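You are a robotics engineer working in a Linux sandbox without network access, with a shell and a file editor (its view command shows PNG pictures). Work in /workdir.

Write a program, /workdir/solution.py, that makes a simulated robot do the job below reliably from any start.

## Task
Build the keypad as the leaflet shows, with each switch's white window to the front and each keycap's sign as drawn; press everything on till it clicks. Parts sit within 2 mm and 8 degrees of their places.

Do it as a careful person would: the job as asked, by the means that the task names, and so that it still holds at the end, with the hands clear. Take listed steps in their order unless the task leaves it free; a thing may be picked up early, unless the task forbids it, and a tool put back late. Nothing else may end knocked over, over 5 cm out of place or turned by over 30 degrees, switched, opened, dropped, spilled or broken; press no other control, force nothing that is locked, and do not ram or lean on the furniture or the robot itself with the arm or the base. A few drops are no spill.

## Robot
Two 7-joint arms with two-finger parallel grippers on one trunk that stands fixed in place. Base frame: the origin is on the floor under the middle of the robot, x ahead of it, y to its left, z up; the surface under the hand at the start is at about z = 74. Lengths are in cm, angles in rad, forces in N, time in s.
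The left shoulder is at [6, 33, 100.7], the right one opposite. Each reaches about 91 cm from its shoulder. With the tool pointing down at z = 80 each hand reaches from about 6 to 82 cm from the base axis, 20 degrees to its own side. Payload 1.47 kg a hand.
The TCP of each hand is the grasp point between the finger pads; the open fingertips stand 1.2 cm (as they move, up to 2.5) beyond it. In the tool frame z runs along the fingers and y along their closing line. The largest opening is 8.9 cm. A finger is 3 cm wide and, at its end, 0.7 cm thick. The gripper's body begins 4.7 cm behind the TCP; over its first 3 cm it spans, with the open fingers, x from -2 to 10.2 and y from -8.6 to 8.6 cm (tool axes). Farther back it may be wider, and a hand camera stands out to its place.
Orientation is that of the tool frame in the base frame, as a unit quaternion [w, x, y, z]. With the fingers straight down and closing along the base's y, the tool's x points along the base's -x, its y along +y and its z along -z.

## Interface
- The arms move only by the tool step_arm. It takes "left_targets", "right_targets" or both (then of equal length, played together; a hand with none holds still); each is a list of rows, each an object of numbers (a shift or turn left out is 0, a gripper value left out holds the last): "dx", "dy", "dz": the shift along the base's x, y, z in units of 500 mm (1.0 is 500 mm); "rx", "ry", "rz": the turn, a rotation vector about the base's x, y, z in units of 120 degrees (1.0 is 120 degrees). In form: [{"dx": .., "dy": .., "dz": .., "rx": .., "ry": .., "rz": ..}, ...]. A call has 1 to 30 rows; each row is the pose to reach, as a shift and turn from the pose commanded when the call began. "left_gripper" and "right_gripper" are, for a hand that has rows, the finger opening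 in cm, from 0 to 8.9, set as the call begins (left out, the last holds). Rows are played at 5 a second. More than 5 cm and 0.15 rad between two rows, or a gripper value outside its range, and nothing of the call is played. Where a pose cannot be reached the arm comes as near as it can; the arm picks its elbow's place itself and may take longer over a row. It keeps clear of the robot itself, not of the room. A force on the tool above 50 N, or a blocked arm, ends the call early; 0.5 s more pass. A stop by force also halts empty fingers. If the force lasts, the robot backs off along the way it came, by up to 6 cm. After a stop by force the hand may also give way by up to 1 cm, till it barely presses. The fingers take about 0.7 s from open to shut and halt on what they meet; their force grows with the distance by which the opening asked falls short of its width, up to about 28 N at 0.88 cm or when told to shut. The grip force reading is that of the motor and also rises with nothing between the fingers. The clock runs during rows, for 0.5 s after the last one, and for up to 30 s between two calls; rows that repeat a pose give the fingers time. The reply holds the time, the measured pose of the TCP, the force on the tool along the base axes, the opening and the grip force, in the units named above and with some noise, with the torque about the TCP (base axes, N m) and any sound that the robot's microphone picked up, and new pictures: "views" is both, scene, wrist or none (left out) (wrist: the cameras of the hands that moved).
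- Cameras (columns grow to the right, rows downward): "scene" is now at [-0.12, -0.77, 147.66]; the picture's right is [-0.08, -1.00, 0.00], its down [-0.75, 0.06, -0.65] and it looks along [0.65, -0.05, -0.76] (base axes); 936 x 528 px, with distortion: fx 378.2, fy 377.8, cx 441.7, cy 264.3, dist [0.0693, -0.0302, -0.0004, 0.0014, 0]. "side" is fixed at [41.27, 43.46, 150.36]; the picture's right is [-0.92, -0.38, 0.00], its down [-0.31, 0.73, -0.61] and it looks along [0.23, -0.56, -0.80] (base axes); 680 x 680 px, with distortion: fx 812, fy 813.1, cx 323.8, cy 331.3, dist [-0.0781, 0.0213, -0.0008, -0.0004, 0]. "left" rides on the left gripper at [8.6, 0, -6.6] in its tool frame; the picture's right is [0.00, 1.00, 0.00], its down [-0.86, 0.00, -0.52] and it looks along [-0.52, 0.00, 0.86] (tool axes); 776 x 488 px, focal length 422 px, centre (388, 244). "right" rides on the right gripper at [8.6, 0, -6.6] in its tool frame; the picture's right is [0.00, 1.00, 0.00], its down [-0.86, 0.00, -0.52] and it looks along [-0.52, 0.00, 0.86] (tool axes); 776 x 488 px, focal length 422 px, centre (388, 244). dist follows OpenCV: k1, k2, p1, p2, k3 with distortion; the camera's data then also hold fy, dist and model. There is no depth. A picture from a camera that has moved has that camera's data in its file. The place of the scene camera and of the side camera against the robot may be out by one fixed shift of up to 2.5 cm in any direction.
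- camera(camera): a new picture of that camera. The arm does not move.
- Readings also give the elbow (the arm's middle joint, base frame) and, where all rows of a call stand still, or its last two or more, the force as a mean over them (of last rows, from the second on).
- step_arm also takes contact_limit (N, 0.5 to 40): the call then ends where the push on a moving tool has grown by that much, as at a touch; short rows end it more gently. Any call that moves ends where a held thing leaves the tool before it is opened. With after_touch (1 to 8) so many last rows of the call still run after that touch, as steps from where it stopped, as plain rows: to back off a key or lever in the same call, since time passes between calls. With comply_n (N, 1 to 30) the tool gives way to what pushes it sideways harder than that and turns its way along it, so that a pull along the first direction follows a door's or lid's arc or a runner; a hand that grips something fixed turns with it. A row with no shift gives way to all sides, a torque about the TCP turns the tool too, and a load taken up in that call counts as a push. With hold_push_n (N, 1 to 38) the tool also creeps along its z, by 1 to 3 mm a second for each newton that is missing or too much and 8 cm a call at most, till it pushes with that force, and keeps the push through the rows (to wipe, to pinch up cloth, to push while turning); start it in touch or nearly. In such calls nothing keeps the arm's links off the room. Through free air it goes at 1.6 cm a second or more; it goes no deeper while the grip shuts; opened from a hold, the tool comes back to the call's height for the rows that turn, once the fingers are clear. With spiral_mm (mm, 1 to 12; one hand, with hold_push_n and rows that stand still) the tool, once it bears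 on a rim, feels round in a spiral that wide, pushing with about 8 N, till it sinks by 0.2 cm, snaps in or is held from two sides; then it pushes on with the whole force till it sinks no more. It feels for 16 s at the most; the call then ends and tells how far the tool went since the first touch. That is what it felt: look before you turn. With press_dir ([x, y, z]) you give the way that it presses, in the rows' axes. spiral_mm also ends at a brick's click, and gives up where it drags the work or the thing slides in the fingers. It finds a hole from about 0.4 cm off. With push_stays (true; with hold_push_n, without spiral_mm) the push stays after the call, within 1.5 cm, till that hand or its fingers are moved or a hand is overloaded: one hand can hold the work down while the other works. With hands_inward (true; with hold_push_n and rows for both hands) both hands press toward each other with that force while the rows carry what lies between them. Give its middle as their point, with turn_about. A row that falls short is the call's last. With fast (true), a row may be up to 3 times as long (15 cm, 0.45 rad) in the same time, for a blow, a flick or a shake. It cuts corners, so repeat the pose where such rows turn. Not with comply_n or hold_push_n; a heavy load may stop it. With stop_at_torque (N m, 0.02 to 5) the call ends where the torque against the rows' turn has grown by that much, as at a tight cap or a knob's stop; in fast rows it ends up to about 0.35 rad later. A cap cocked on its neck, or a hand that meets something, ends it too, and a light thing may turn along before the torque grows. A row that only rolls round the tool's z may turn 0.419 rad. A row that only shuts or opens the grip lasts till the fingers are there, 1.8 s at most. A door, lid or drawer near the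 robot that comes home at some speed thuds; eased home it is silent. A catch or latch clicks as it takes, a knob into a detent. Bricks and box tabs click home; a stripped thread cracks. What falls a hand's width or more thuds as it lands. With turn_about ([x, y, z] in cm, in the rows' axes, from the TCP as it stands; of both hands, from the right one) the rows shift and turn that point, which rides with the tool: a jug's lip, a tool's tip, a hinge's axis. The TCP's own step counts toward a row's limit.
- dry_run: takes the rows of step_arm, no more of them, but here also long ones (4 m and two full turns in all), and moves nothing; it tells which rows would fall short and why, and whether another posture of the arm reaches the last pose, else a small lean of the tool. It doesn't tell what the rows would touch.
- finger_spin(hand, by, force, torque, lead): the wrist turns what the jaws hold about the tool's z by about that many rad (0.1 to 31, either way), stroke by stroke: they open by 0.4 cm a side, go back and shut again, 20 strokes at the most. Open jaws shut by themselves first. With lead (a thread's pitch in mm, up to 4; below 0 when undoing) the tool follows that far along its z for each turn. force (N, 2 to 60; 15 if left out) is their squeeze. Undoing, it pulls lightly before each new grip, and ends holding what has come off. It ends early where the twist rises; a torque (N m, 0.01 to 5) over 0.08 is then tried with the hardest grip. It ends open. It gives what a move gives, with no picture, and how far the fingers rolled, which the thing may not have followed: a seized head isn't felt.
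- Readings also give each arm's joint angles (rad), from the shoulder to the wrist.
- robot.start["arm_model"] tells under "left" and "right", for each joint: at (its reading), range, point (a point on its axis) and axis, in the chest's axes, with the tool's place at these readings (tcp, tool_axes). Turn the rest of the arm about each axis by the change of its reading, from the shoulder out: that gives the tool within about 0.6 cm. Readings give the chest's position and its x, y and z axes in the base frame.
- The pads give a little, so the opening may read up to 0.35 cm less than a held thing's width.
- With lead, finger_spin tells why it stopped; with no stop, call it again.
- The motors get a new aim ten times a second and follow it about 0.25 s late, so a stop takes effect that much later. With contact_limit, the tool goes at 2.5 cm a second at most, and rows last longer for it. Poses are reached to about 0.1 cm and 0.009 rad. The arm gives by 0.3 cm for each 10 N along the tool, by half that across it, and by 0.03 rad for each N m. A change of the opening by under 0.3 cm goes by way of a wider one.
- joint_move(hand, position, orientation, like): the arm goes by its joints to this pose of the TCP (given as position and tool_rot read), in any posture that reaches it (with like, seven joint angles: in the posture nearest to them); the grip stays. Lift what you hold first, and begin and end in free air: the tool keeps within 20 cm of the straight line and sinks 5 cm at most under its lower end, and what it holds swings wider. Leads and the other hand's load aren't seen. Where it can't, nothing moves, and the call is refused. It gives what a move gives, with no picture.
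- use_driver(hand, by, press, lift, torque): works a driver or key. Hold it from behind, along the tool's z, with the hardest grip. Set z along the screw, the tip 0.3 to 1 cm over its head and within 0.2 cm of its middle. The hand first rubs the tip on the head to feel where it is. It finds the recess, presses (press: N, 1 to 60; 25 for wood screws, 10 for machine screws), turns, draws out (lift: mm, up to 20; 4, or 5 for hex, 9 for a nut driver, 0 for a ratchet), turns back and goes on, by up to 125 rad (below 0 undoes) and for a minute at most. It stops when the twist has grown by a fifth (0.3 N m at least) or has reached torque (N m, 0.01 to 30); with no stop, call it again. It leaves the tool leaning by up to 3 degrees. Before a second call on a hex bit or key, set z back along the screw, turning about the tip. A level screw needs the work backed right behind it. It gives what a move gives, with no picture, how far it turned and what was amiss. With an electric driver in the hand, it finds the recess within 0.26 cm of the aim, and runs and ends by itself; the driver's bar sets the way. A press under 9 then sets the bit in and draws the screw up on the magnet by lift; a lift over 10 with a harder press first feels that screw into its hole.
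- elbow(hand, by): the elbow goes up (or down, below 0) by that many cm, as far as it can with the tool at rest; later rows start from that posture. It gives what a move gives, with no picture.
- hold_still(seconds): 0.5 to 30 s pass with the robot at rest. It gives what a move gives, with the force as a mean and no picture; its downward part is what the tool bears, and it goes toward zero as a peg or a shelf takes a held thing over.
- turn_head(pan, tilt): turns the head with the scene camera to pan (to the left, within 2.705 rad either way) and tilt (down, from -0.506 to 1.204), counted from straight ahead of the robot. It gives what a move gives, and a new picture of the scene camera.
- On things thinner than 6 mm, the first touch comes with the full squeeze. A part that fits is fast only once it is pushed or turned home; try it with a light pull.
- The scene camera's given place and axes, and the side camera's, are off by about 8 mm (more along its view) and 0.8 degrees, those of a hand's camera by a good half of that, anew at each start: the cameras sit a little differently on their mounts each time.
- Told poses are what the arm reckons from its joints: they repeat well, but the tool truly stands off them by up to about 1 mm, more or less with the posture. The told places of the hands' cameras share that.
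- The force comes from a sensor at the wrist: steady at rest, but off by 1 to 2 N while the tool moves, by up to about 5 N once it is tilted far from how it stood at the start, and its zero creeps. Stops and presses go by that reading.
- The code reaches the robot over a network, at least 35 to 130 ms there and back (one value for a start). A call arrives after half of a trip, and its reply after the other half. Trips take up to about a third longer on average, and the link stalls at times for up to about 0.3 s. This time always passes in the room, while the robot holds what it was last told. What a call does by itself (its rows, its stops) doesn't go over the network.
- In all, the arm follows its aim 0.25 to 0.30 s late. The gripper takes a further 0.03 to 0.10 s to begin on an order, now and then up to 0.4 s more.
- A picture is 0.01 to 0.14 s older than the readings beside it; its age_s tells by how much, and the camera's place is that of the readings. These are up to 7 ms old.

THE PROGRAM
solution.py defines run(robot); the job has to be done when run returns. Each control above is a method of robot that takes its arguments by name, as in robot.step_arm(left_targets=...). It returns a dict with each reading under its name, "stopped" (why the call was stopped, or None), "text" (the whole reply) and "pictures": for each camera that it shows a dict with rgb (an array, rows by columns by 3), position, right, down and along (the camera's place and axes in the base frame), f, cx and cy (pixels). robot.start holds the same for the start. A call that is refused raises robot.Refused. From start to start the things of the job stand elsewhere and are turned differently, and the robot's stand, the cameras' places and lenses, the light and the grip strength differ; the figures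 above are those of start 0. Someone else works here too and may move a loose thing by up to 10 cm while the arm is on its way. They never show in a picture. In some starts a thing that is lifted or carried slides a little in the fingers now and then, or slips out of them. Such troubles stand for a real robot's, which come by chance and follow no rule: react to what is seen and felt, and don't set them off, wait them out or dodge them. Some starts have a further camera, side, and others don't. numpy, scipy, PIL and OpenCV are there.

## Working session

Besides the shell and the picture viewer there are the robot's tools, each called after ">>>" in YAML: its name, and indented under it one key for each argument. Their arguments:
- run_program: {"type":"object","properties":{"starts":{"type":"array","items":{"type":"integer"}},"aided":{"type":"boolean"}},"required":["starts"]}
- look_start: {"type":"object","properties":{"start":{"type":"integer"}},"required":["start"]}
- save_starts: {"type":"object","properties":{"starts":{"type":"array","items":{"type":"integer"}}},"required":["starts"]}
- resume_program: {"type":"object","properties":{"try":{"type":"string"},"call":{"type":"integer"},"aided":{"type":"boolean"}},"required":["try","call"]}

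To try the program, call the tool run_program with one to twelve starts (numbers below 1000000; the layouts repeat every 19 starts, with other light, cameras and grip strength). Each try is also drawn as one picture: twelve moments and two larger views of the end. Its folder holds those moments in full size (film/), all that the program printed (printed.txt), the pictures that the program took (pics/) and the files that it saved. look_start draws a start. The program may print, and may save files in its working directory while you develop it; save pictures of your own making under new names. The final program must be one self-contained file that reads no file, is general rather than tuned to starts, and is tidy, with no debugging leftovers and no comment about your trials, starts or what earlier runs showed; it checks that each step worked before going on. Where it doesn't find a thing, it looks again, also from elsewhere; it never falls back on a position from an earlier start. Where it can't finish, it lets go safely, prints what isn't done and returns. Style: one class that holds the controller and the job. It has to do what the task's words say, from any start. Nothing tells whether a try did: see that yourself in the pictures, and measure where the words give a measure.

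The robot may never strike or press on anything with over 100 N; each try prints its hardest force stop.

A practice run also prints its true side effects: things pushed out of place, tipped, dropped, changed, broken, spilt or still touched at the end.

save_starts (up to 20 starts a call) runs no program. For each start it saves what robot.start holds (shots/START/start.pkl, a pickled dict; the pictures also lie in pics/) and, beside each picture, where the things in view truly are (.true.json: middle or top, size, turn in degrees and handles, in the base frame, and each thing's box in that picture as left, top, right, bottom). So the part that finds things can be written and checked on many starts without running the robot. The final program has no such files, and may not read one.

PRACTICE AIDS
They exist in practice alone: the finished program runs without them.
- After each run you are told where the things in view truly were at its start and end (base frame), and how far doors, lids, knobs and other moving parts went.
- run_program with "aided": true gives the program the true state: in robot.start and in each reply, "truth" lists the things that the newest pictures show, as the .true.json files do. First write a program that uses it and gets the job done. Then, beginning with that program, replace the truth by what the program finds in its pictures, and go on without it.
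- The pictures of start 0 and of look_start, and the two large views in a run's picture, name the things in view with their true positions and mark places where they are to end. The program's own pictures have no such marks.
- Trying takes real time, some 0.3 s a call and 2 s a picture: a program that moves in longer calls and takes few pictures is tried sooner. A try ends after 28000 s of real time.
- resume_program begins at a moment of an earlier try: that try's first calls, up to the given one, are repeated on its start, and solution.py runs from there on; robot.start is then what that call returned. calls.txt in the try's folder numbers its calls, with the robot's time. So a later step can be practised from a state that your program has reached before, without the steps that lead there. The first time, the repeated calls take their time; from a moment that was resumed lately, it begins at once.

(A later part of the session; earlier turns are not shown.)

```bash
cd /workdir; cat src/c_vision.py src/d_finding.py
```

```text
# ---------------------------------------------------------------- pictures
# A view is a picture with its camera: rgb, focal length f, centre, pose, and the fingers in it.

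EDGE_WEIGHT = 0.1


def pixels(view, points):
    """Projects points that are given in the camera's own frame."""
    return points[..., :2] / np.maximum(points[..., 2:], 0.3) * view.f + view.centre


def project(view, points):
    return pixels(view, moved(inverse(view.pose), points))


def on_level(view, spots, z):
    """Where the rays through these pixels meet the height z."""
    flat = (np.asarray(spots, float) - view.centre) / view.f
    rays = np.concatenate([flat, np.ones_like(flat[..., :1])], -1) @ view.pose[:3, :3].T
    return origin(view.pose) + rays * (z - view.pose[2, 3]) / np.minimum(rays[..., 2:], -0.05)


def sample(image, spots, method=cv2.INTER_LINEAR):
    return cv2.remap(image, spots.astype("f4"), None, method, borderMode=cv2.BORDER_REPLICATE)


def paint(canvas, view, shape, pose, values, zoom=1):
    """Draws a model, posed in the camera's frame, with one value for each face."""
    eye = origin(inverse(pose))
    spots = (pixels(view, moved(pose, shape.points)) + 0.5) * zoom - 0.5
    spots = np.round(np.clip(spots, -3e4, 3e4) * 16).astype("i4")
    facing = ((eye - shape.centres) * shape.normals).sum(1) > 0
    order = np.argsort(-abs(shape.level - eye[2]), kind="stable")
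    for k in order[facing[order]]:
        cv2.fillConvexPoly(canvas, spots[slice(*shape.spans[k])], values[k], shift=4)


def cover(view, things):
    """The pixels that posed models take up, with a margin."""
    mask = np.zeros(view.rgb.shape[:2], "u1")
    for shape, pose in things:
        paint(mask, view, shape, inverse(view.pose) @ pose, [1] * len(shape.spans))
    return cv2.dilate(mask, np.ones((7, 7), "u1"))


def edge_profiles(view, things, pose, reach):
    """Samples the visible edges of a group of models and reads the picture across each.

    Returns the samples in the group's frame, their pixels, normals and weights, and how much
    the picture looks like that edge at each half pixel within the reach.
    """
    height, width = view.hidden.shape
    labels = np.zeros((2 * height, 2 * width), "i4")
    firsts = np.cumsum([1] + [len(shape.colours) for shape, _ in things])
    depths = [-length(origin(pose @ own)) for _, own in things[1:]]
    rows = []
    for k in [0, *(1 + np.argsort(depths))]:
        shape, own = things[k]
        here = pose @ own
        paint(labels, view, shape, here, (firsts[k] + shape.group).tolist(), 2)
        rays = unit(origin(inverse(here)) - shape.centres)
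        front = ((rays * shape.normals).sum(1) > 0.03)[shape.face]
        face = shape.face[front]
        rows.append((moved(own, shape.spots[front]), shape.tangents[front] @ own[:3, :3].T,
                     moved(own, shape.centres[face]), firsts[k] + shape.group[face],
                     shape.weight[front]))
    points, tangents, centres, label, weight = map(np.concatenate, zip(*rows))
    spots = pixels(view, moved(pose, points))
    along = unit(pixels(view, moved(pose, points + 0.01 * tangents)) - spots)
    normals = along[:, ::-1] * [1, -1]
    normals *= np.sign(((spots - pixels(view, moved(pose, centres))) * normals).sum(1))[:, None]

    def look_up(image, at, zoom):
        column, row = np.clip((at + 0.5) * zoom, 0, np.array(image.shape[::-1]) - 1).astype(int).T
        return image[row, column]

    within, inner, outer, beyond = (look_up(labels, spots + side * normals, 2)
                                    for side in (-3.0, -0.8, 1.0, 3.0))
    colours = np.vstack([np.zeros(3)] + [shape.colours for shape, _ in things])
    contrast = colours[inner] - colours[outer]
    crease = (outer > 0) & (length(contrast) < 35)
    keep = ((inner == label) & (outer != label) & (look_up(view.hidden, spots, 1) == 0)
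            & (~crease | (within == inner) & (beyond == outer))
            & (spots > 4).all(1) & (spots < [width - 5, height - 5]).all(1))
    if keep.sum() < 12:
        return None
    weight = weight * np.where(crease, 0.15, np.where(outer > 0, 1.0, 0.7))
    known = colours[inner].any(1) & colours[outer].any(1) & ~crease
    points, spots, along, normals, contrast, known, weight = (
        a[keep] for a in (points, spots, along, normals, contrast, known, weight))
    steps = np.arange(-2 * reach - 3, 2 * reach + 4) / 2
    lines = spots[:, None] + steps[:, None] * normals[:, None]
    seen = sum(sample(view.rgb, lines + k * along[:, None]) for k in (-1, 0, 1)) / 3
    slope = seen[:, 1:-5] + seen[:, 2:-4] - seen[:, 4:-2] - seen[:, 5:-1]
    slope /= 25 + 0.5 * ndimage.uniform_filter1d(seen.mean(2), 9, axis=1)[:, 3:-3, None]
    tint = contrast - contrast.mean(1, keepdims=True)
    as_drawn = (slope * unit(contrast)[:, None]).sum(2)
    in_any_light = 3 * (slope * unit(tint)[:, None]).sum(2) * (length(tint) > 35)[:, None]
    response = np.minimum(length(slope), np.where(known[:, None], np.maximum(as_drawn, in_any_light), np.inf))
    return points, spots, normals, weight, response


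def edge_targets(view, things, pose, reach):
    """Pairs edge samples with the edges of the picture; a wide reach first slides all together."""
    profiles = edge_profiles(view, things, pose, reach)
    if profiles is None:
        return np.zeros((0, 3)), np.zeros((0, 2)), np.zeros((0, 2)), np.zeros(0), np.zeros(0)
    points, spots, normals, weight, response = profiles
    steps = np.arange(-2 * reach, 2 * reach + 1) / 2
    rows = np.arange(len(spots))
    expected = np.zeros(len(spots))
    if reach > 3:
        slides = grid(*[np.arange(1 - reach, reach)] * 2)
        slides = slides[length(slides) <= reach - 1]
        index = np.round(2 * (slides @ normals.T + reach)).astype(int)
        score = np.tanh(np.maximum(response, 0))[rows, index] @ weight
        expected = normals @ slides[np.argmax(score * (1 - 0.1 * length(slides) / reach))]
    peaks = (response[:, 1:-1] >= response[:, :-2]) & (response[:, 1:-1] > response[:, 2:])
    near = np.exp(-0.5 * ((steps[1:-1] - expected[:, None]) / min(reach * 0.6, 2.5)) ** 2)
    best = 1 + np.argmax(peaks * response[:, 1:-1] * near, axis=1)
    before, top, after = (response[rows, best + k] for k in (-1, 0, 1))
    offset = steps[best] + np.clip(0.25 * (after - before) / (2 * top - before - after + 1e-6), -1, 1)
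    trust = peaks[rows, best - 1] * np.clip((top - 0.15) / 0.35, 0, 1)
    return points, spots + offset[:, None] * normals, normals, weight, trust


def align(sightings, poses_of, sigmas, reaches):
    """Finds the parameters for which the models' edges lie on those of the pictures.

    A sighting is a view and a group of models, and poses_of gives each group's pose in its
    camera's frame.  The sigmas say how far from zero the parameters may be.  Returns the
    parameters and, for each sighting, the share of its edges that fit.
    """
    sigmas = np.asarray(sigmas, float)
    x = np.zeros(len(sigmas))
    for reach in reaches:
        pairs = [edge_targets(*sighting, pose, reach) for sighting, pose in zip(sightings, poses_of(x))]

        def misses(x):
            return [((pixels(view, moved(pose, points)) - targets) * normals).sum(1)
                    for (view, _), pose, (points, targets, normals, _, _)
                    in zip(sightings, poses_of(x), pairs)]

        weight = np.concatenate([pair[3] * pair[4] for pair in pairs]) * EDGE_WEIGHT
        for scale in (reach, reach / 2, 1.0, 0.6):
            miss = np.concatenate(misses(x))
            slopes = np.array([np.concatenate(misses(x + step)) - miss
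                               for step in 1e-4 * np.eye(len(x))]) / 1e-4
            weighted = slopes * weight / (1 + (miss / scale) ** 2)
            x = x - np.linalg.solve(weighted @ slopes.T + np.diag(sigmas ** -2),
                                    weighted @ miss + x / sigmas ** 2)
    return x, [pair[3] @ (pair[4] * (abs(miss) < 0.9)) / max(pair[3].sum(), 15)
               for miss, pair in zip(misses(x), pairs)]


def fit(views, things, pose, sigmas, reaches=(6, 3, 2), axes=SAME):
    """Refines a pose from pictures.  Its sigmas are for shifts along and turns about the axes."""
    cameras = [inverse(view.pose) for view in views]

    def pose_of(x):
        return nudged(pose, (x.reshape(2, 3) @ axes[:3, :3].T).ravel())

    x, shares = align([(view, things) for view in views],
                      lambda x: [camera @ pose_of(x) for camera in cameras], sigmas, reaches)
    return pose_of(x), min(shares)


# ---------------------------------------------------------------- finding things

TUMBLED = [0.3, 0.3, 0.3, 0.2, 0.2, 0.2]


def overhead(view, centre, half, density):
    """The picture as a camera at the same place would see it looking straight down."""
    size = 2 * int(half * density) + 1
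    top = Record(pose=placed(turn(np.pi * X), origin(view.pose)), centre=np.zeros(2),
                 f=density * (view.pose[2, 3] - centre[2]))
    top.centre = size // 2 - project(top, centre)
    spots = grid(np.arange(size), np.arange(size))[:, ::-1].reshape(size, size, 2)
    spots = project(view, on_level(top, spots, centre[2]))
    blur = 0.4 * view.f / length(centre - origin(view.pose)) / density
    top.rgb = sample(cv2.GaussianBlur(view.rgb, (0, 0), max(blur, 0.3)), spots)
    top.hidden = cv2.remap(view.hidden, spots.astype("f4"), None, cv2.INTER_NEAREST, borderValue=1)
    return top


def edge_field(rgb):
    """The direction of the edge at each pixel, whichever side is the brighter."""
    shade = np.log(rgb.astype("f4") + 20)
    field = ((cv2.Sobel(shade, -1, 1, 0) + 1j * cv2.Sobel(shade, -1, 0, 1)) ** 2).sum(2)
    field /= abs(field) + 0.15
    return np.dstack([field.real, field.imag]).astype("f4")


def hue(rgb):
    shade = np.log(rgb + 20.0)
    return shade - shade.mean(-1, keepdims=True)


def likeness_map(rgb, template, shape):
    """Compares colours; only hues where glass may gleam, and only edges for mirroring metal."""
    if shape is KNOB:
        edges = edge_field(template)
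        return cv2.matchTemplate(edge_field(rgb), edges, cv2.TM_CCORR) / (1e-6 + 0.8 * length(edges).sum())
    if shape is SCREEN:
        rgb, template = hue(rgb), hue(template)
    return cv2.matchTemplate(rgb, template, cv2.TM_CCOEFF_NORMED)


def search(view, things, seeds, radius):
    """Slides each seed pose over the picture; returns (likeness, pose), the likeliest first."""
    shape = things[0][0]
    centre = moved(seeds[0], shape.middle)
    density = 12 / np.sqrt(shape.radius)
    ray = unit(centre - origin(view.pose))
    top = overhead(view, centre, radius + shape.radius / max(-ray[2], 0.4) + 0.5, density)
    if top.hidden.mean() > 0.9:
        return []
    ground = np.median(top.rgb[top.hidden == 0], axis=0)
    top.rgb[top.hidden > 0] = ground
    spots = np.vstack([project(top, moved(seed, shape.points)) for seed in seeds])
    reach = int(radius * density)
    low = np.maximum(spots.min(0) - 2, reach).astype(int)
    high = np.minimum(spots.max(0) + 4, len(top.rgb) - reach).astype(int)
    window = top.rgb[low[1] - reach:high[1] + reach, low[0] - reach:high[0] + reach]
    frame, camera = Record(f=top.f, centre=top.centre - low), inverse(top.pose)
    blank = np.tile(ground + 500 * (shape is KNOB), (*(2 * (high - low))[::-1], 1))
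    found = []
    for seed in seeds:
        canvas = blank.copy()
        for piece, own in things:
            light = 0.72 + 0.28 * (piece.normals @ (seed @ own)[2, :3])
            paint(canvas, frame, piece, camera @ seed @ own,
                  (piece.colours[piece.group] * light[:, None]).tolist(), 2)
        template = cv2.resize(canvas, None, fx=0.5, fy=0.5, interpolation=cv2.INTER_AREA)
        _, likeness, _, spot = cv2.minMaxLoc(likeness_map(window, template, shape))
        found.append((likeness, shift([(spot[0] - reach) / density, (reach - spot[1]) / density, 0]) @ seed))
    return sorted(found, key=first, reverse=True)


def recognise(view, things, seeds, radius, sigmas):
    """The best of the likeliest seeds once their edges are fitted: its score and its pose."""
    tried, best = [], (0.0, seeds[0])
    size = things[0][0].radius * view.f / length(origin(seeds[0]) - origin(view.pose))
    reaches = (int(np.clip(0.13 * size, 4, 12)), 3, 2)
    matches = search(view, things, seeds, radius)
    for likeness, pose in matches:
        if len(tried) == 4 or likeness < max(0.3, matches[0][0] - 0.12):
            break
        if all(length(difference(pose, other)[3:]) > 0.3 for other in tried):
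            tried.append(pose)
            pose, share = fit([view], things, fit([view], things, pose, sigmas, reaches[:2])[0], sigmas, reaches[1:])
            likeness = max([0, *map(first, search(view, things, [pose], 0.2))])
            best = max(best, (np.sqrt(likeness * share), pose), key=first)
    return best


def turned_about(poses, at, steps=24):
    return [shift(at) @ turn(2 * np.pi * k / steps * Z) @ pose for pose in poses for k in range(steps)]


def peaks(score, spacing, least, count):
    rows, columns = np.nonzero((score == ndimage.maximum_filter(score, spacing)) & (score > least))
    return np.c_[columns, rows][np.argsort(-score[rows, columns])[:count]]


def blobs(top, colour, size, count):
    """The middles of the patches of about this colour and size that stand out from the ground."""
    ground = cv2.medianBlur(np.clip(top.rgb, 0, 255).astype("u1"), 31)
    apart = length(np.log(top.rgb + 20.0) - np.log(ground + 20.0))
    apart += 2 * length(hue(top.rgb) - hue(ground))
    unlike = length(hue(top.rgb) - hue(colour)) / (0.08 + 0.25 * length(hue(colour)))
    dark = np.clip(np.log(0.4 * colour.sum() / (top.rgb.sum(2) + 1)), 0, None) / 0.2
    like = np.exp(-0.5 * (unlike ** 2 + dark ** 2)) * np.clip(apart / 0.4, 0, 1) * (top.hidden == 0)
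    like = cv2.GaussianBlur(like, (0, 0), size)
    return peaks(like - cv2.GaussianBlur(like, (0, 0), 2 * size), int(5 * size), 0.04, count)


def discs(top, radius, count):
    """The middles of the round outlines of this radius."""
    half = int(radius) + 3
    inside = np.clip(radius + 0.5 - length(grid(*[np.arange(-half, half + 1)] * 2)), 0, 1)
    template = np.dstack([(100 + 60 * inside).reshape(2 * half + 1, -1)] * 3)
    score = np.pad(likeness_map(top.rgb, template, KNOB), half)
    return peaks(score * (top.hidden == 0), 2 * half, 0.25, count)


def colour_match(view, kind, pose):
    """How well the part's main colour in the picture suits its kind, from 0 to 1."""
    mask = np.zeros(view.hidden.shape, "u1")
    main = length(kind.shape.colours[kind.shape.group] - kind.colour) < 1
    paint(mask, view, kind.shape, inverse(view.pose) @ pose, main.astype(int).tolist())
    if (mask > view.hidden).sum() < 8:
        return 0.9
    seen, wanted = np.median(view.rgb[mask > view.hidden], axis=0) + 1, kind.colour / kind.colour.sum()
    off = seen / seen.sum() - wanted
    paler = off @ (wanted - 1 / 3) / (0.02 + length(wanted - 1 / 3))
    return np.exp(-((off @ off - 1.04 * paler ** 2) / 0.07 ** 2) ** 2)


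def identify(view, kind, at, thorough, guesses=()):
    """The score and pose of a part of this kind that lies near that point of the ground."""
    tries = [(kind.usual, kind.play, 1 if kind.shape is KNOB else 24), (kind.others, TUMBLED, 24)]
    best = 0.0, shift(at)
    for poses, sigmas, steps in tries[:1 + thorough]:
        if best[0] < 0.78:
            seeds = [*turned_about(poses, at, steps), *guesses]
            score, pose = recognise(view, [(kind.shape, SAME)], seeds, 0.5 + 0.4 * kind.shape.radius, sigmas)
            score *= colour_match(view, kind, pose) * (1 if poses is kind.usual else 0.93)
            best = max(best, (score, pose), key=first)
            guesses = ()
    return best


def masked(view, things):
    return Record(**{**vars(view), "hidden": view.hidden | cover(view, things)})


def in_view(view, point, margin=25):
    column, row = project(view, point).astype(int)
    height, width = view.hidden.shape
    return (margin <= column < width - margin and margin <= row < height - margin
            and not view.hidden[row - margin:row + margin, column - margin:column + margin].any())


def is_mat(rgb):
    red, green, blue = np.moveaxis(rgb, -1, 0)
    return (blue > 1.15 * red) & (blue > 1.05 * green) & (blue > 45) & (red > 0.48 * blue)


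def white_balance(rgb):
    """The gains that give the mat its known colour."""
    mat = rgb[is_mat(rgb)]
    return (MAT_BLUE / np.median(mat, axis=0) if len(mat) > 2000 else np.ones(3)).astype("f4")


def find_mat(views, body):
    """The work mat under the body, with a rail at each end, as posed models."""
    centre = origin(body) - BODY_HEIGHT * Z
    tops = [overhead(view, centre, 45, 6) for view in views]
    votes = sum(np.where(is_mat(top.rgb), 1, -1) * (top.hidden == 0) for top in tops)
    blue = ndimage.label(ndimage.binary_opening(votes > 0, iterations=2))[0]
    rows, columns = np.nonzero(blue == np.argmax(np.bincount(blue.ravel()) * (np.arange(blue.max() + 1) > 0)))
    corners = on_level(tops[0], cv2.boxPoints(cv2.minAreaRect(np.c_[columns, rows])), centre[2])
    depth, width = sorted([corners[1] - corners[0], corners[2] - corners[1]], key=length)
    pose = shift(corners.mean(0)) @ turn(np.arctan2(depth[1], depth[0]) * Z)
    half_x, half_y = length(depth) / 2 + 0.15, length(width) / 2
    rails = [prism(outline(half_x, 0.4, 0, y=side * (half_y + 0.3)), RAIL_HEIGHT, BLACK) for side in (-1, 1)]
    return model(prism(outline(half_x, half_y, -MAT_HEIGHT), MAT_HEIGHT, MAT_BLUE), *rails, spacing=9), pose


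def stereo(one, other):
    """The points in space that two views agree on, apart from the mat."""
    base = origin(other.pose) - origin(one.pose)
    ahead = one.pose[:3, 2] + other.pose[:3, 2]
    ahead = unit(ahead - unit(base) * (ahead @ unit(base)))
    f, size = one.f / 1.5, np.array([600, 380])
    spots = grid(np.arange(size[1]), np.arange(size[0]))[:, ::-1].reshape(*size[::-1], 2)
    rays = np.dstack([(spots - size / 2) / f, np.ones(size[::-1])])
    rays = rays @ np.array([unit(base), np.cross(ahead, unit(base)), ahead])
    span = 16 * int(f * length(base) / 20 / 16 + 1)
    pictures, hidden = [], []
    for view in (one, other):
        at = pixels(view, rays @ view.pose[:3, :3]).astype("f4")
        pictures.append(np.clip(sample(cv2.GaussianBlur(view.rgb, (0, 0), 0.7), at), 0, 255).astype("u1"))
        hidden.append(cv2.remap(view.hidden, at, None, cv2.INTER_NEAREST, borderValue=1))
    matcher = cv2.StereoSGBM_create(0, span, 5, 600, 4000, 1, 0, 12, 200, 1, cv2.STEREO_SGBM_MODE_SGBM_3WAY)
    disparity = matcher.compute(*[np.pad(rgb, ((0, 0), (span, 0), (0, 0))) for rgb in pictures])[:, span:] / 16
    partner = spots - disparity[..., None] * [1, 0]
    unlike = cv2.blur(length(hue(sample(pictures[1], partner)) - hue(pictures[0])), (5, 5))
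    texture = cv2.blur(abs(cv2.Sobel(np.log(pictures[0].mean(2) + 20), -1, 1, 0)), (5, 5))
    blocked = ndimage.maximum_filter(hidden[0] | sample(hidden[1], partner, cv2.INTER_NEAREST), 7)
    good = (disparity > 20) & (blocked == 0) & (unlike < 0.08) & (texture > 0.1) & ~is_mat(pictures[0])
    return origin(one.pose) + rays[good] * (f * length(base) / disparity[good])[:, None]


def fingers_in(view):
    """The robot's own fingers as a sighting, without the linkage that half hides them."""
    poses = finger_poses(view.width)
    hidden = cover(view, [(KNUCKLE, view.tool @ pose) for pose in poses])
    return Record(**{**vars(view), "hidden": hidden}), [(FINGER, pose) for pose in poses]


def mount_from_fingers(view):
    """A first estimate of how far the camera sits from its told place, from its own fingers."""
    sighting, told = fingers_in(view), inverse(view.told) @ view.tool
    results = []
    for ahead in np.arange(-1.6, 1.7, 0.4):
        x, shares = align([sighting], lambda x: [shift(-x - ahead * Z) @ told], [0.6, 0.6, 0.3],
                          (50, 10, 4))
        results.append((shares[0], np.r_[x + ahead * Z, 0, 0, 0]))
    return max(results, key=first)[1]


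def calibrate(views, mount, body):
    """Fits the camera's mounting error and the body's pose to the body and fingers in the views."""
    count = len(views)

    def poses_of(x):
        cameras = [inverse(view.told @ nudged(SAME, mount + x[:6])) for view in views]
        slack = x[12:].reshape(count, 4)
        return ([camera @ shift(off[:3]) @ nudged(body, x[6:12]) for camera, off in zip(cameras, slack)]
                + [camera @ view.tool @ shift(off[3] * Y)
                   for camera, view, off in zip(cameras, views, slack)])

    sightings = [(view, [(BODY, SAME)]) for view in views] + [fingers_in(view) for view in views]
    sigmas = [0.3] * 3 + [0.012] * 3 + [0.6] * 3 + [0.001, 0.001, 0.03] + [0.04, 0.04, 0.04, 0.06] * count
    x, shares = align(sightings, poses_of, sigmas, (20, 10, 5, 3, 2))
    return mount + x[:6], nudged(body, x[6:12]), np.array(shares)
```

```bash
cd /workdir; cat src/e_planning.py src/z_dev.py; cat build.sh go.sh ed.py replay.py
```

```text
# ---------------------------------------------------------------- room, reach and grasps
# The room is a map of heights.  Arrays of tool poses are judged all at once.

CELL, MAP_CORNER, MAP_SIZE = 0.1, np.array([25.0, -60.0]), (750, 1200)
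SHOULDER = np.array([6.0, 33.0, 100.7])
ARM_LENGTH, WRIST_BEHIND, WRIST_ASIDE = 64.9, 24.7, 7.6
LEANS = DEG * np.array([*range(-180, 180, 15), -22, -10, -5, 5, 10, 22])


def cells(points):
    index = ((points[..., :2] - MAP_CORNER) / CELL + 0.5).astype(int)
    return np.clip(index[..., 0], 0, MAP_SIZE[0] - 1), np.clip(index[..., 1], 0, MAP_SIZE[1] - 1)


def stamped(heights, things):
    """The map with these posed models on it."""
    faces = []
    for shape, pose in things:
        points = moved(pose, shape.points)
        faces += [points[slice(*shape.spans[k])] for k in np.flatnonzero(shape.normals @ pose[2, :3] > 0.1)]
    layer = np.zeros_like(heights)
    for face in sorted(faces, key=lambda face: face[:, 2].max()):
        corners = (face[:, :2] - MAP_CORNER)[:, ::-1] / CELL * 16
        cv2.fillConvexPoly(layer, corners.astype("i4"), float(face[:, 2].max()), shift=4)
    return np.maximum(heights, layer)


def widened(heights, margin):
    return cv2.dilate(heights, np.ones((2 * round(margin / CELL) + 1,) * 2, "u1"))


def obstacle_map(points, ground):
    """Heights of the clusters that stand on the ground; what is behind a tall one counts as tall."""
    points = points[points[:, 2] > ground[cells(points)] + 1.3]
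    points = points[cKDTree(points).query_ball_point(points, 0.7, return_length=True) >= 20]
    voxels = tuple(((points - points.min(0, initial=1e3)) / 1.2).astype(int).T)
    filled = np.zeros([1 + axis.max(initial=0) for axis in voxels], bool)
    filled[voxels] = True
    cluster = ndimage.label(filled, np.ones((3, 3, 3)))[0][voxels]
    points = points[np.isin(cluster, cluster[points[:, 2] < ground.min() + 12])]
    heights = np.zeros_like(ground)
    np.maximum.at(heights, cells(points), points[:, 2])
    heights = cv2.morphologyEx(widened(heights, 0.2), cv2.MORPH_CLOSE, np.ones((31, 31), "u1"))
    return np.maximum(heights, np.maximum.accumulate(heights * (heights > ground.min() + 7)))


def clearance(heights, poses, points):
    """For each pose, how high above the map the lowest of the points is."""
    world = points @ poses[:, :3, :3].transpose(0, 2, 1) + poses[:, None, :3, 3]
    return (world[..., 2] - heights[cells(world)]).min(1)


def hand_points(narrow, wide):
    """Points on the outside of a hand whose fingers move between these two openings."""
    end = [(0, 0), (0.4, 0), (0.8, 0), (1.2, 0), (1.41, 0.09), (1.5, 0.3), (1.5, 0.8), (1.5, 1.5), (1.5, 2.6)]
    finger = [(x, y, up) for x, up in end for y in (narrow / 2, wide / 2 + 0.2, wide / 2 + 0.72)]
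    finger += [(x, wide / 2 + 1.41, up) for x, up in ((0, 0.7), (0.5, 0.9), (0.75, 1.4), (0.75, 2.6))]
    finger += [(1.5, wide / 2 + 2.1, 4.1), (2, max(5.5, wide / 2 + 4.2), 7.1)]
    finger = np.array(finger) * [1, 1, -1] + tip_depth(narrow) * Z
    camera = grid([2, 5, 8, 10.7], [-2.8, 0, 2.8], [-4.7, -9])
    housing = [circle(radius, z, sides=12) for radius, z in ((4, -7.7), (5.5, -13), (6, -19), (7, -25))]
    quarters = [finger * [x, y, 1] for x, y in product((-1, 1), repeat=2)]
    return np.unique(np.vstack([*quarters, camera, *housing]), axis=0)


def posture(side, tools):
    """The reach that the arm has left, how far its wrist is wound, and the way back along it.

    The winding is the angle from the way back to the hand's camera.  It cannot pass through zero.
    """
    x, z = tools[..., :3, 0], tools[..., :3, 2]
    back = SHOULDER * [1, side, 1] - tools[..., :3, 3] + WRIST_BEHIND * z
    along = (back * z).sum(-1)
    slack = ARM_LENGTH - np.hypot(along, length(back - along[..., None] * z) - WRIST_ASIDE)
    upright = x[..., :2] + z[..., :2] * (x[..., 2] / (1.000001 - z[..., 2]))[..., None]
    bearing = np.arctan2(back[..., 1], back[..., 0]) % (2 * np.pi)
    winding = side * (np.arctan2(upright[..., 1], upright[..., 0]) - bearing) % (2 * np.pi)
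    return slack, winding, bearing


def strain(side, tools):
    """What these tool poses cost the arm; infinite where it cannot take them."""
    slack, winding, _ = posture(side, tools)
    free = np.pi - abs(winding - np.pi)
    cost = 0.15 * np.maximum(3.5 - slack, 0) ** 2 + 0.04 * winding + 2 * np.maximum(0.5 - free, 0)
    return np.where((slack > 1.2) & (free > 0.25), cost, np.inf)


def attitude(yaw, pitch):
    """The tool pointing down with its camera toward the robot, then pitched and yawed."""
    return turn(yaw * Z) @ turn((np.pi + pitch) * Y)


def route(side, corners, stride):
    """Tool poses along the corners in steps that a row may make, turning the way the wrist can."""
    def numbers(pose):
        _, winding, bearing = posture(side, pose)
        axis = np.cross(-Z, pose[:3, 2])
        swing = unit(axis) * np.arctan2(length(axis), -pose[2, 2])
        return np.r_[origin(pose), swing, bearing + side * winding - np.pi]

    steps = [numbers(corners[0])]
    for corner in corners[1:]:
        change = numbers(corner) - steps[-1]
        count = np.ceil(max(length(change[:3]) / stride, length(change[3:]) / 0.125) - 1e-3)
        steps += list(steps[-1] + np.outer(np.arange(1, count + 1) / max(count, 1), change))
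    return [shift(step[:3]) @ turn(step[3:6]) @ attitude(step[6], 0) for step in steps[1:] or steps]


def raised(tool, height):
    """The tool drawn upward so that its pads slide along what lies between them."""
    return shift(height * unit(Z - tool[2, 1] * tool[:3, 1])) @ tool


def fingertip_poses(point):
    """Tool poses in which a corner of the shut fingertips bears on a point from above."""
    tools = []
    for yaw, pitch in DEG * grid(np.arange(0, 360, 15), [-30, -20, -10, 10, 20, 30]):
        tool = attitude(yaw, pitch)
        tools.append(shift(point - moved(tool, [-1.3 * np.sign(pitch), 0, tip_depth(0)])) @ tool)
    return np.array(tools)


def grip(axis, width, widest, half, low, high):
    """All grasps that close along one axis of a part, on flanks of this half length and height."""
    flank = grid(np.linspace(-half, half, 13), np.linspace(low, high, 9)) @ [np.cross(axis, Z), Z]
    tools, costs = [], []
    for closing, lean in product((axis, -axis), LEANS):
        frame = np.eye(4)
        frame[:3, :3] = turn(lean * closing)[:3, :3] @ np.c_[np.cross(closing, -Z), closing, -Z]
        x, _, z = (flank @ frame[:3, :3]).T
        places = grid(x.mean() + np.arange(-1.6, 1.7, 0.2), np.arange(z.min() + 0.4, z.max() + 0.25, 0.08))
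        touched = (np.clip((1.4 - abs(x - places[:, :1])) / 0.2, 0, 1)
                   * np.clip((places[:, 1:] - 0.05 - z) / 0.15, 0, 1)).mean(1)
        for (across, tip), share in zip(places[touched > 0.3], touched[touched > 0.3]):
            tools.append(frame @ shift([across, 0, tip - tip_depth(width)]))
            costs.append(-1.2 * np.log(share) + 0.1 * abs(across - x.mean()))
    opening = widest + 0.8
    return Record(tools=np.array(tools), costs=np.array(costs), width=width, widest=widest,
                  opening=opening, points=hand_points(width, opening))


def grasp_costs(grips, pose, heights, steepest):
    """What each grasp of a part in this pose costs each arm."""
    tight, roomy = heights
    columns = []
    for one in grips:
        tools = pose @ one.tools
        lean = np.arccos(np.clip(-tools[:, 2, 2], -1, 1))
        cost = np.full((2, len(tools)), np.inf)
        live = np.flatnonzero((lean < steepest) & (abs(tools[:, 2, 1]) < 0.6))
        cost[:, live] = [strain(side, tools[live]) for side in (1, -1)]
        live = np.flatnonzero(np.isfinite(cost).any(0))
        cost[:, live] += np.where(clearance(tight, tools[live], one.points) > 0.1, 0, np.inf)
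        live = np.flatnonzero(np.isfinite(cost).any(0))
        crowded = np.clip((0.28 - clearance(roomy, tools[live], one.points)) / 0.18, 0, 1)
        cost[:, live] += 0.6 * crowded + 2.2 * lean[live] ** 2 + 0.7 * lean[live]
        columns.append(cost)
    return np.hstack(columns)


def first_leg(own_costs, sources, goals, stops):
    """The start of the cheapest way from a source to a goal, by way of up to two stops.

    Each place has the costs of all grasps there.  Returns the cost of the whole way, then the
    first leg's source, arm, grasp and end.
    """
    ends, to_go = goals + stops, np.r_[np.zeros(len(goals)), np.full(len(stops), np.inf)]
    for _ in range(3):
        onward = np.array([end.costs + rest for end, rest in zip(ends, to_go)])
        leg = onward.min(0) + own_costs
        to_go[len(goals):] = [(stop.costs + leg).min() + 2.0 for stop in stops]
    whole = np.array([source.costs + leg for source in sources])
    source, arm, grasp = np.unravel_index(np.argmin(whole), whole.shape)
    return whole.min(), sources[source], arm, grasp, ends[np.argmin(onward[:, arm, grasp])]


def kind_of(name, shape, colour, grips, seat_height, entry, count=1, **special):
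    """A kind of part.  Its home is `seat_height` over the plate; it meets its seat `entry` above that."""
    fields = dict(usual=[SAME], play=[0.3, 0.3, 0.06, 0.01, 0.01, 0.2], turns=[SAME],
                  others=stable_poses(shape), rest=SAME)
    return Record(name=name, shape=shape, colour=np.array(colour, float), grips=grips, count=count,
                  seat_height=seat_height, entry=entry, **{**fields, **special})


CAP_GRIPS = [grip(axis, 1.78, 1.8, 0.8, 0.05, 0.95) for axis in (X, Y)]
SWITCHES = kind_of("switch", SWITCH, STEM_RED,
                   [grip(X, 1.4, 1.57, 0.6, 0.08, 0.62), grip(Y, 1.36, 1.57, 0.6, 0.08, 0.62)], 0, 0.5, 8)
SCREENS = kind_of("screen", SCREEN, BOARD_BLUE,
                  [grip(Y, 4.0, 4.2, 0.9, 0.05, 0.95), grip(X, 2.0, 2.2, 1.9, 0.05, 0.95)], 0, 0.7,
                  usual=[lying(SCREEN, -unit(np.array([back, left, 1])))
                         for back, left in product((0, 0.48, 1), (-0.2, 0, 0.2))],
                  play=TUMBLED, rest=lying(SCREEN, -unit(np.array([0.48, 0, 1]))))
CAPS = [kind_of(name, keycap_model(*look), look[0], CAP_GRIPS, 0.6, 0.42) for name, look in KEYCAPS.items()]
KNOBS = kind_of("knob", KNOB, STEEL, [grip(X, 2.2, 2.3, 0.3, 0.1, 1.35)], 0.27, 1.0, 2,
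                others=[lying(KNOB, X)], play=[0.3, 0.3, 0.06, 0.01, 0.01, 1e-4],
                turns=[turn(angle * Z) for angle in np.arange(12) * 15 * DEG])
KINDS = [SWITCHES, SCREENS, *CAPS, KNOBS]


# ---------------------------------------------------------------- development only
import pickle as _pickle, time as _time, io as _io, gzip as _gzip
DEV = Record(calls=0, t=0.0, file="log.txt", resume=None, seats=None, save=True)
_SHARED = {**{"kind%d" % k: kind for k, kind in enumerate(KINDS)}, "body": BODY, "tray": TRAY, "holder": HOLDER}


def log(*items):
    def text(item):
        if isinstance(item, np.ndarray):
            return "[" + " ".join("%.3f" % x if abs(x) < 0.1 and k > 2 else "%.2f" % x for k, x in enumerate(item.ravel())) + "]"
        return "%.2f" % item if isinstance(item, (float, np.floating)) else str(item)
    with open(DEV.file, "a") as file:
        print("%4d %6.1f" % (DEV.calls, DEV.t), *map(text, items), file=file)


class _Saver(_pickle.Pickler):
    def persistent_id(self, thing):
        return next((name for name, other in _SHARED.items() if other is thing), None)


class _Loader(_pickle.Unpickler):
    def persistent_load(self, name):
        return _SHARED[name]


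def checkpoint(job):
    done = sum(seat.done for seat in job.seats)
    log("==== seat", done, "cpu", _time.process_time())
    if DEV.save:
        with _gzip.open("state%02d.pkl" % done, "wb", 1) as file:
            state = {k: v for k, v in job.state.items() if k != "pictures"}
            _Saver(file).dump((DEV.calls, {**vars(job), "robot": None, "state": state}))
    if DEV.seats is not None and done >= DEV.seats:
        raise SystemError("stop")


class Recorder:
    def __init__(self, robot):
        self.robot, self.start, self.Refused = robot, robot.start, robot.Refused
        self.keep("start", {}, robot.start)

    def keep(self, control, arguments, reply):
        light = {**reply, "pictures": {name: {k: v for k, v in picture.items() if k != "rgb"}
                                       for name, picture in (reply.get("pictures") or {}).items()}}
        with open("rec.pkl", "ab") as file:
            _pickle.dump((DEV.calls, control, arguments, light), file)

    def __getattr__(self, control):
        def call(**arguments):
            DEV.calls += 1
            reply = getattr(self.robot, control)(**arguments)
            DEV.t = reply.get("t", DEV.t)
            self.keep(control, arguments, reply)
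            for text in reply["text"].splitlines() if control != "camera" or "heard" in reply["text"] else ():
                if not text.startswith(("t:", "left_", "right_", "chest", "head pan", "left joints", "right joints")):
                    log("      NOTE", text[:170])
            return reply
        return call


def restored(robot, path):
    job = KeypadBuilder.__new__(KeypadBuilder)
    with _gzip.open(path) as file:
        DEV.calls, job.__dict__ = _Loader(file).load()
    job.robot = robot
    return job


def run(robot):
    robot = Recorder(robot)
    job = restored(robot, DEV.resume) if DEV.resume else KeypadBuilder(robot)
    try:
        job.build()
    except SystemError:
        pass
    log("==== end", sum(seat.done for seat in job.seats), "cpu", _time.process_time())
#!/bin/sh
cd /workdir && cat src/[a-z]_*.py > sol.py
#!/bin/sh
# go.sh [extra python line]: builds, installs as solution.py and archives under the next run number
cd /workdir && ./build.sh && cp sol.py solution.py && echo "$1" >> solution.py && python -c "import solution" && n=$(ls runs | cut -c1-3 | sort -n | tail -1) && n=$(printf %03d $(expr $n + 1)) && cp solution.py old/sol_$n.py && echo next run $n && date
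def sub(p,*pairs):
    p='/workdir/src/'+[f for f in __import__('os').listdir('/workdir/src') if f.startswith(p)][0]
    s=open(p).read()
    for a,b in zip(pairs[::2],pairs[1::2]):
        assert s.count(a)==1,(p,s.count(a),a); s=s.replace(a,b)
    open(p,'w').write(s)
def between(p,a,b,new):
    p='/workdir/src/'+[f for f in __import__('os').listdir('/workdir/src') if f.startswith(p)][0]
    s=open(p).read(); assert s.count(a)==1,(a,s.count(a)); i=s.index(a); k=s.index(b,i+1)
    open(p,'w').write(s[:i]+new+s[k:])
"""replay.py RUN [seat]: runs sol offline on the recorded replies"""
import sys,pickle,cv2,os,glob,numpy as np
import sol
def records(run):
    R={}
    with open(run+'/rec.pkl','rb') as f:
        while True:
            try: r=pickle.load(f)
            except EOFError: return R
            R[r[0]]=r[1:]
import functools
@functools.cache
def names(run):
    files=sorted((int(os.path.basename(f).split('_')[0]),f) for f in glob.glob(run+'/pics/*.png')); first=[n for n,f in files if n==files[0][0] and len([1 for m,_ in files if m==n])>1]
    return dict(zip([n for n,r in records(run).items() if r[0]=='camera'],[f for n,f in files[len(first):]]))
def full(run,n,reply):
    return {**reply,'pictures':{c:{**p,'rgb':cv2.imread(names(run).get(n) or '%s/pics/000_%s.png'%(run,c))[:,:,::-1].copy()} for c,p in reply['pictures'].items()}}
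class Fake:
    Refused=KeyError
    def __init__(s,run): s.run=run; s.R=records(run); s.start=full(run,0,s.R[0][2]) if 0 in s.R else None
    def __getattr__(s,control):
        def call(**a):
            sol.DEV.calls+=1; n=sol.DEV.calls
            if n not in s.R or s.R[n][0]!=control: raise SystemError('diverged at %d'%n)
            sol.DEV.t=s.R[n][2].get('t',sol.DEV.t)
            return full(s.run,n,s.R[n][2])
        return call
def job(run,seat=None,out='/dev/stdout'):
    sol.DEV.file=out; sol.DEV.save=False; sol.DEV.calls=0
    f=Fake(run); return sol.KeypadBuilder(f) if seat is None else sol.restored(f,'%s/state%02d.pkl'%(run,seat))
def view(run,n,j,R=None):
    R=R or records(run); r=full(run,n,R[n][2]); name=list(r['pictures'])[0]; hand=j.hands[name=='right']
    k=n-1
    while R[k][0]=='camera': k-=1
    j.state=R[k][2]; sol.DEV.calls=n-1; j.robot=Fake.__new__(Fake); j.robot.run=run; j.robot.R=R
    return j.look(hand)
if __name__=='__main__':
    j=job(sys.argv[1],int(sys.argv[2]) if len(sys.argv)>2 and sys.argv[2]!='-' else None)
    if len(sys.argv)>3: sol.DEV.seats=int(sys.argv[3])
    try: j.build()
    except SystemError as e: print(e)
```

```bash
cd /workdir; for s in 11 3 12 16 2 5 7 14; do echo "== $s"; grep -n "TROUBLE\|gone\|NOTE" runs/011_start$s/log.txt | grep -v "heard: snap$" | cut -c1-190 | head -12; grep "seat shows" runs/011_start$s/log.txt | awk '{ $1=""; $2=""; $3=""; $4=""; printf "%s;", $0}' | sed 's/keycap//g; s/  */ /g'; echo; grep "==== end" runs/011_start$s/log.txt; done
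```

```text
== 11
144: 150  216.2       NOTE stopped in row 3 (left hand): the held thing left the tool; the commanded pose is now the measured one
145: 150  216.2 TROUBLE the part slipped out of the fingers
336: 352  472.0 TROUBLE the white keycap is not where it was
338: 355  475.6    gone white keycap 0.00 [67.80 -19.70 74.65]
 switch 0.80 [0.01 0.12 0.01]; screen 0.79 [0.01 0.03 0.01]; red 0.97 [0.01 -0.00 0.01]; purple 0.96 [0.01 -0.01 0.00]; green 0.89 [0.01 -0.00 0.01]; blue 0.89 [0.01 0.01 0.01]; pink 0.97 [0.01 0.00 0.01]; orange 0.95 [0.01 0.03 0.01]; yellow 0.94 [0.01 0.03 0.00]; white 0.98 [0.02 0.02 0.01]; knob 0.81 [0.00 0.01 0.01]; knob 0.88 [0.00 0.01 0.01];
 413  550.0 ==== end 19 cpu 85.10
== 3
193: 203  277.7 BIG TROUBLE no hand can take the screen to its seat
 switch 0.42 [0.12 0.88 0.12]; screen 0.79 [0.00 0.02 0.00]; red 0.96 [0.01 0.02 0.01]; purple 0.92 [0.01 0.03 0.01]; green 0.95 [0.01 0.03 0.02]; blue 0.94 [0.01 0.01 0.00]; pink 0.91 [0.01 0.01 0.01]; orange 0.97 [0.01 0.04 0.01]; yellow 0.92 [0.00 -0.01 0.01]; white 0.91 [0.01 0.00 0.01]; knob 0.93 [0.00 0.05 0.01]; knob 0.95 [0.00 0.04 0.01];
 438  579.2 ==== end 19 cpu 94.19
== 12
 screen 0.83 [0.00 0.01 0.01]; red 0.96 [0.01 -0.00 0.01]; purple 0.90 [0.01 -0.01 0.02]; green 0.93 [0.00 0.00 0.01]; blue 0.93 [0.01 0.01 0.01]; pink 0.94 [0.01 0.02 0.00]; orange 0.97 [0.02 0.03 0.01]; yellow 0.97 [0.01 0.01 0.00]; white 0.91 [0.01 0.02 0.01]; knob 0.86 [0.00 0.01 0.01]; knob 0.90 [0.00 0.03 0.01];
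 378  490.6 ==== end 19 cpu 73.91
== 16
94:  98  153.7       NOTE heard: pop
178: 184  258.8 BIG TROUBLE no hand can take the screen to its seat
187: 212  317.9       NOTE stopped in row 4 (left hand): the force on the tool changed by as much as was asked; the commanded pose now lies on the row's line, as far along as the tool got
 switch 0.84 [0.01 0.01 0.01]; screen 0.79 [0.01 0.02 0.01]; red 0.97 [0.00 0.00 0.01]; purple 0.94 [0.00 -0.01 0.00]; green 0.90 [0.01 -0.01 0.01]; blue 0.93 [0.01 -0.01 0.01]; pink 0.96 [0.01 0.00 0.00]; orange 0.95 [0.01 0.03 0.01]; yellow 0.92 [0.01 0.02 0.01]; white 0.97 [0.01 0.02 0.01]; knob 0.91 [0.01 0.02 0.01]; knob 0.91 [0.01 0.01 0.01];
 419  570.5 ==== end 19 cpu 84.63
== 2
 screen 0.79 [0.00 0.05 0.01]; red 0.98 [0.01 0.01 0.01]; purple 0.95 [0.01 0.02 0.01]; green 0.95 [0.01 0.00 0.01]; blue 0.94 [0.01 0.01 0.01]; pink 0.95 [0.00 -0.03 0.01]; orange 0.95 [0.01 0.01 0.00]; yellow 0.84 [0.00 -0.04 0.01]; white 0.94 [0.01 0.00 0.00]; knob 0.83 [0.01 0.02 0.01]; knob 0.98 [0.00 0.03 0.01];
 368  473.8 ==== end 19 cpu 54.38
== 5
173: 179  227.4 BIG TROUBLE no hand can take the screen to its seat
 screen 0.77 [0.01 0.04 0.01]; red 0.98 [0.01 -0.00 0.00]; purple 0.98 [0.01 0.01 0.00]; green 0.89 [0.01 0.03 0.01]; blue 0.96 [0.01 -0.00 0.01]; pink 0.97 [0.01 -0.01 0.01]; orange 0.97 [0.01 -0.03 0.01]; yellow 0.96 [0.01 -0.01 0.01]; white 0.95 [0.00 0.00 0.01]; knob 0.87 [0.01 0.02 0.01]; knob 0.95 [0.01 0.03 0.01];
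 422  539.9 ==== end 19 cpu 78.69
== 7
147: 154  209.1       NOTE stopped in row 4 (right hand): the force on the tool changed by as much as was asked; the commanded pose now lies on the row's line, as far along as the tool got
 screen 0.82 [0.00 0.05 0.01]; red 0.97 [0.01 -0.00 0.01]; purple 0.95 [0.01 0.02 0.01]; green 0.97 [0.01 0.02 0.01]; blue 0.93 [0.01 0.01 0.01]; pink 0.89 [0.00 -0.03 0.00]; orange 0.96 [0.00 -0.04 0.00]; yellow 0.88 [0.01 -0.07 0.01]; white 0.91 [0.01 0.01 0.00]; knob 0.95 [0.00 0.02 0.01]; knob 0.89 [0.01 0.01 0.01];
 355  451.1 ==== end 19 cpu 55.91
== 14
 screen 0.81 [0.00 0.04 0.01]; red 0.99 [0.01 0.00 0.01]; purple 0.92 [0.01 0.02 0.00]; green 0.96 [0.01 0.01 0.01]; blue 0.94 [0.01 0.01 0.02]; pink 0.97 [0.01 -0.01 0.01]; orange 0.96 [0.01 0.03 0.01]; yellow 0.97 [0.01 0.02 0.01]; white 0.96 [0.01 0.01 0.01]; knob 0.87 [0.01 0.02 0.01]; knob 0.88 [0.01 0.01 0.00];
 361  469.6 ==== end 19 cpu 55.57
```

```bash
cd /workdir; cat tools.py | head -40; python - <<'E'
import glob,cv2,numpy as np
ims=[]
for s in (11,3,12,16,2,5,7,14):
    f=sorted(glob.glob('runs/011_start%d/pics/*.png'%s))
    f=max(f,key=lambda x:int(x.split('/')[-1].split('_')[0]))
    im=cv2.imread(f)[60:400,200:580]
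    ims.append(im)
cv2.imwrite('v/fin011.png',np.vstack([np.hstack(ims[:4]),np.hstack(ims[4:])]))
E
```

```text
import cv2, numpy as np
def sheet(ims, cols, path, labels=None):
    h=max(i.shape[0] for i in ims); w=max(i.shape[1] for i in ims)
    rows=(len(ims)+cols-1)//cols
    S=np.zeros((rows*h,cols*w,3),np.uint8)
    for k,i in enumerate(ims):
        r,c=divmod(k,cols); S[r*h:r*h+i.shape[0],c*w:c*w+i.shape[1]]=i
        cv2.putText(S,str(labels[k] if labels else k),(c*w+3,r*h+16),0,0.55,(0,0,255),2)
    cv2.imwrite(path,S)
import pickle,glob
def lastrun(): return sorted(glob.glob('/workdir/runs/*_start*'))[-1]
def shots(r=None): return pickle.load(open((r or lastrun())+'/shots.pkl','rb'))
def up(s,gam=0.7): return (255*(cv2.rotate(s['rgb'][:,:,::-1].copy(),cv2.ROTATE_180)/255.)**gam).astype('u1')
def crop(im,cx,cy,r,k=3): 
    return cv2.resize(cv2.getRectSubPix(im,(2*r,2*r),(cx,cy)),None,fx=k,fy=k,interpolation=cv2.INTER_CUBIC)
def pj(s,P):
    d=np.array(P)-s['position']; w=d@s['along']; return 776-(d@s['right']/w*s['f']+s['cx']),488-(d@s['down']/w*s['f']+s['cy'])
```

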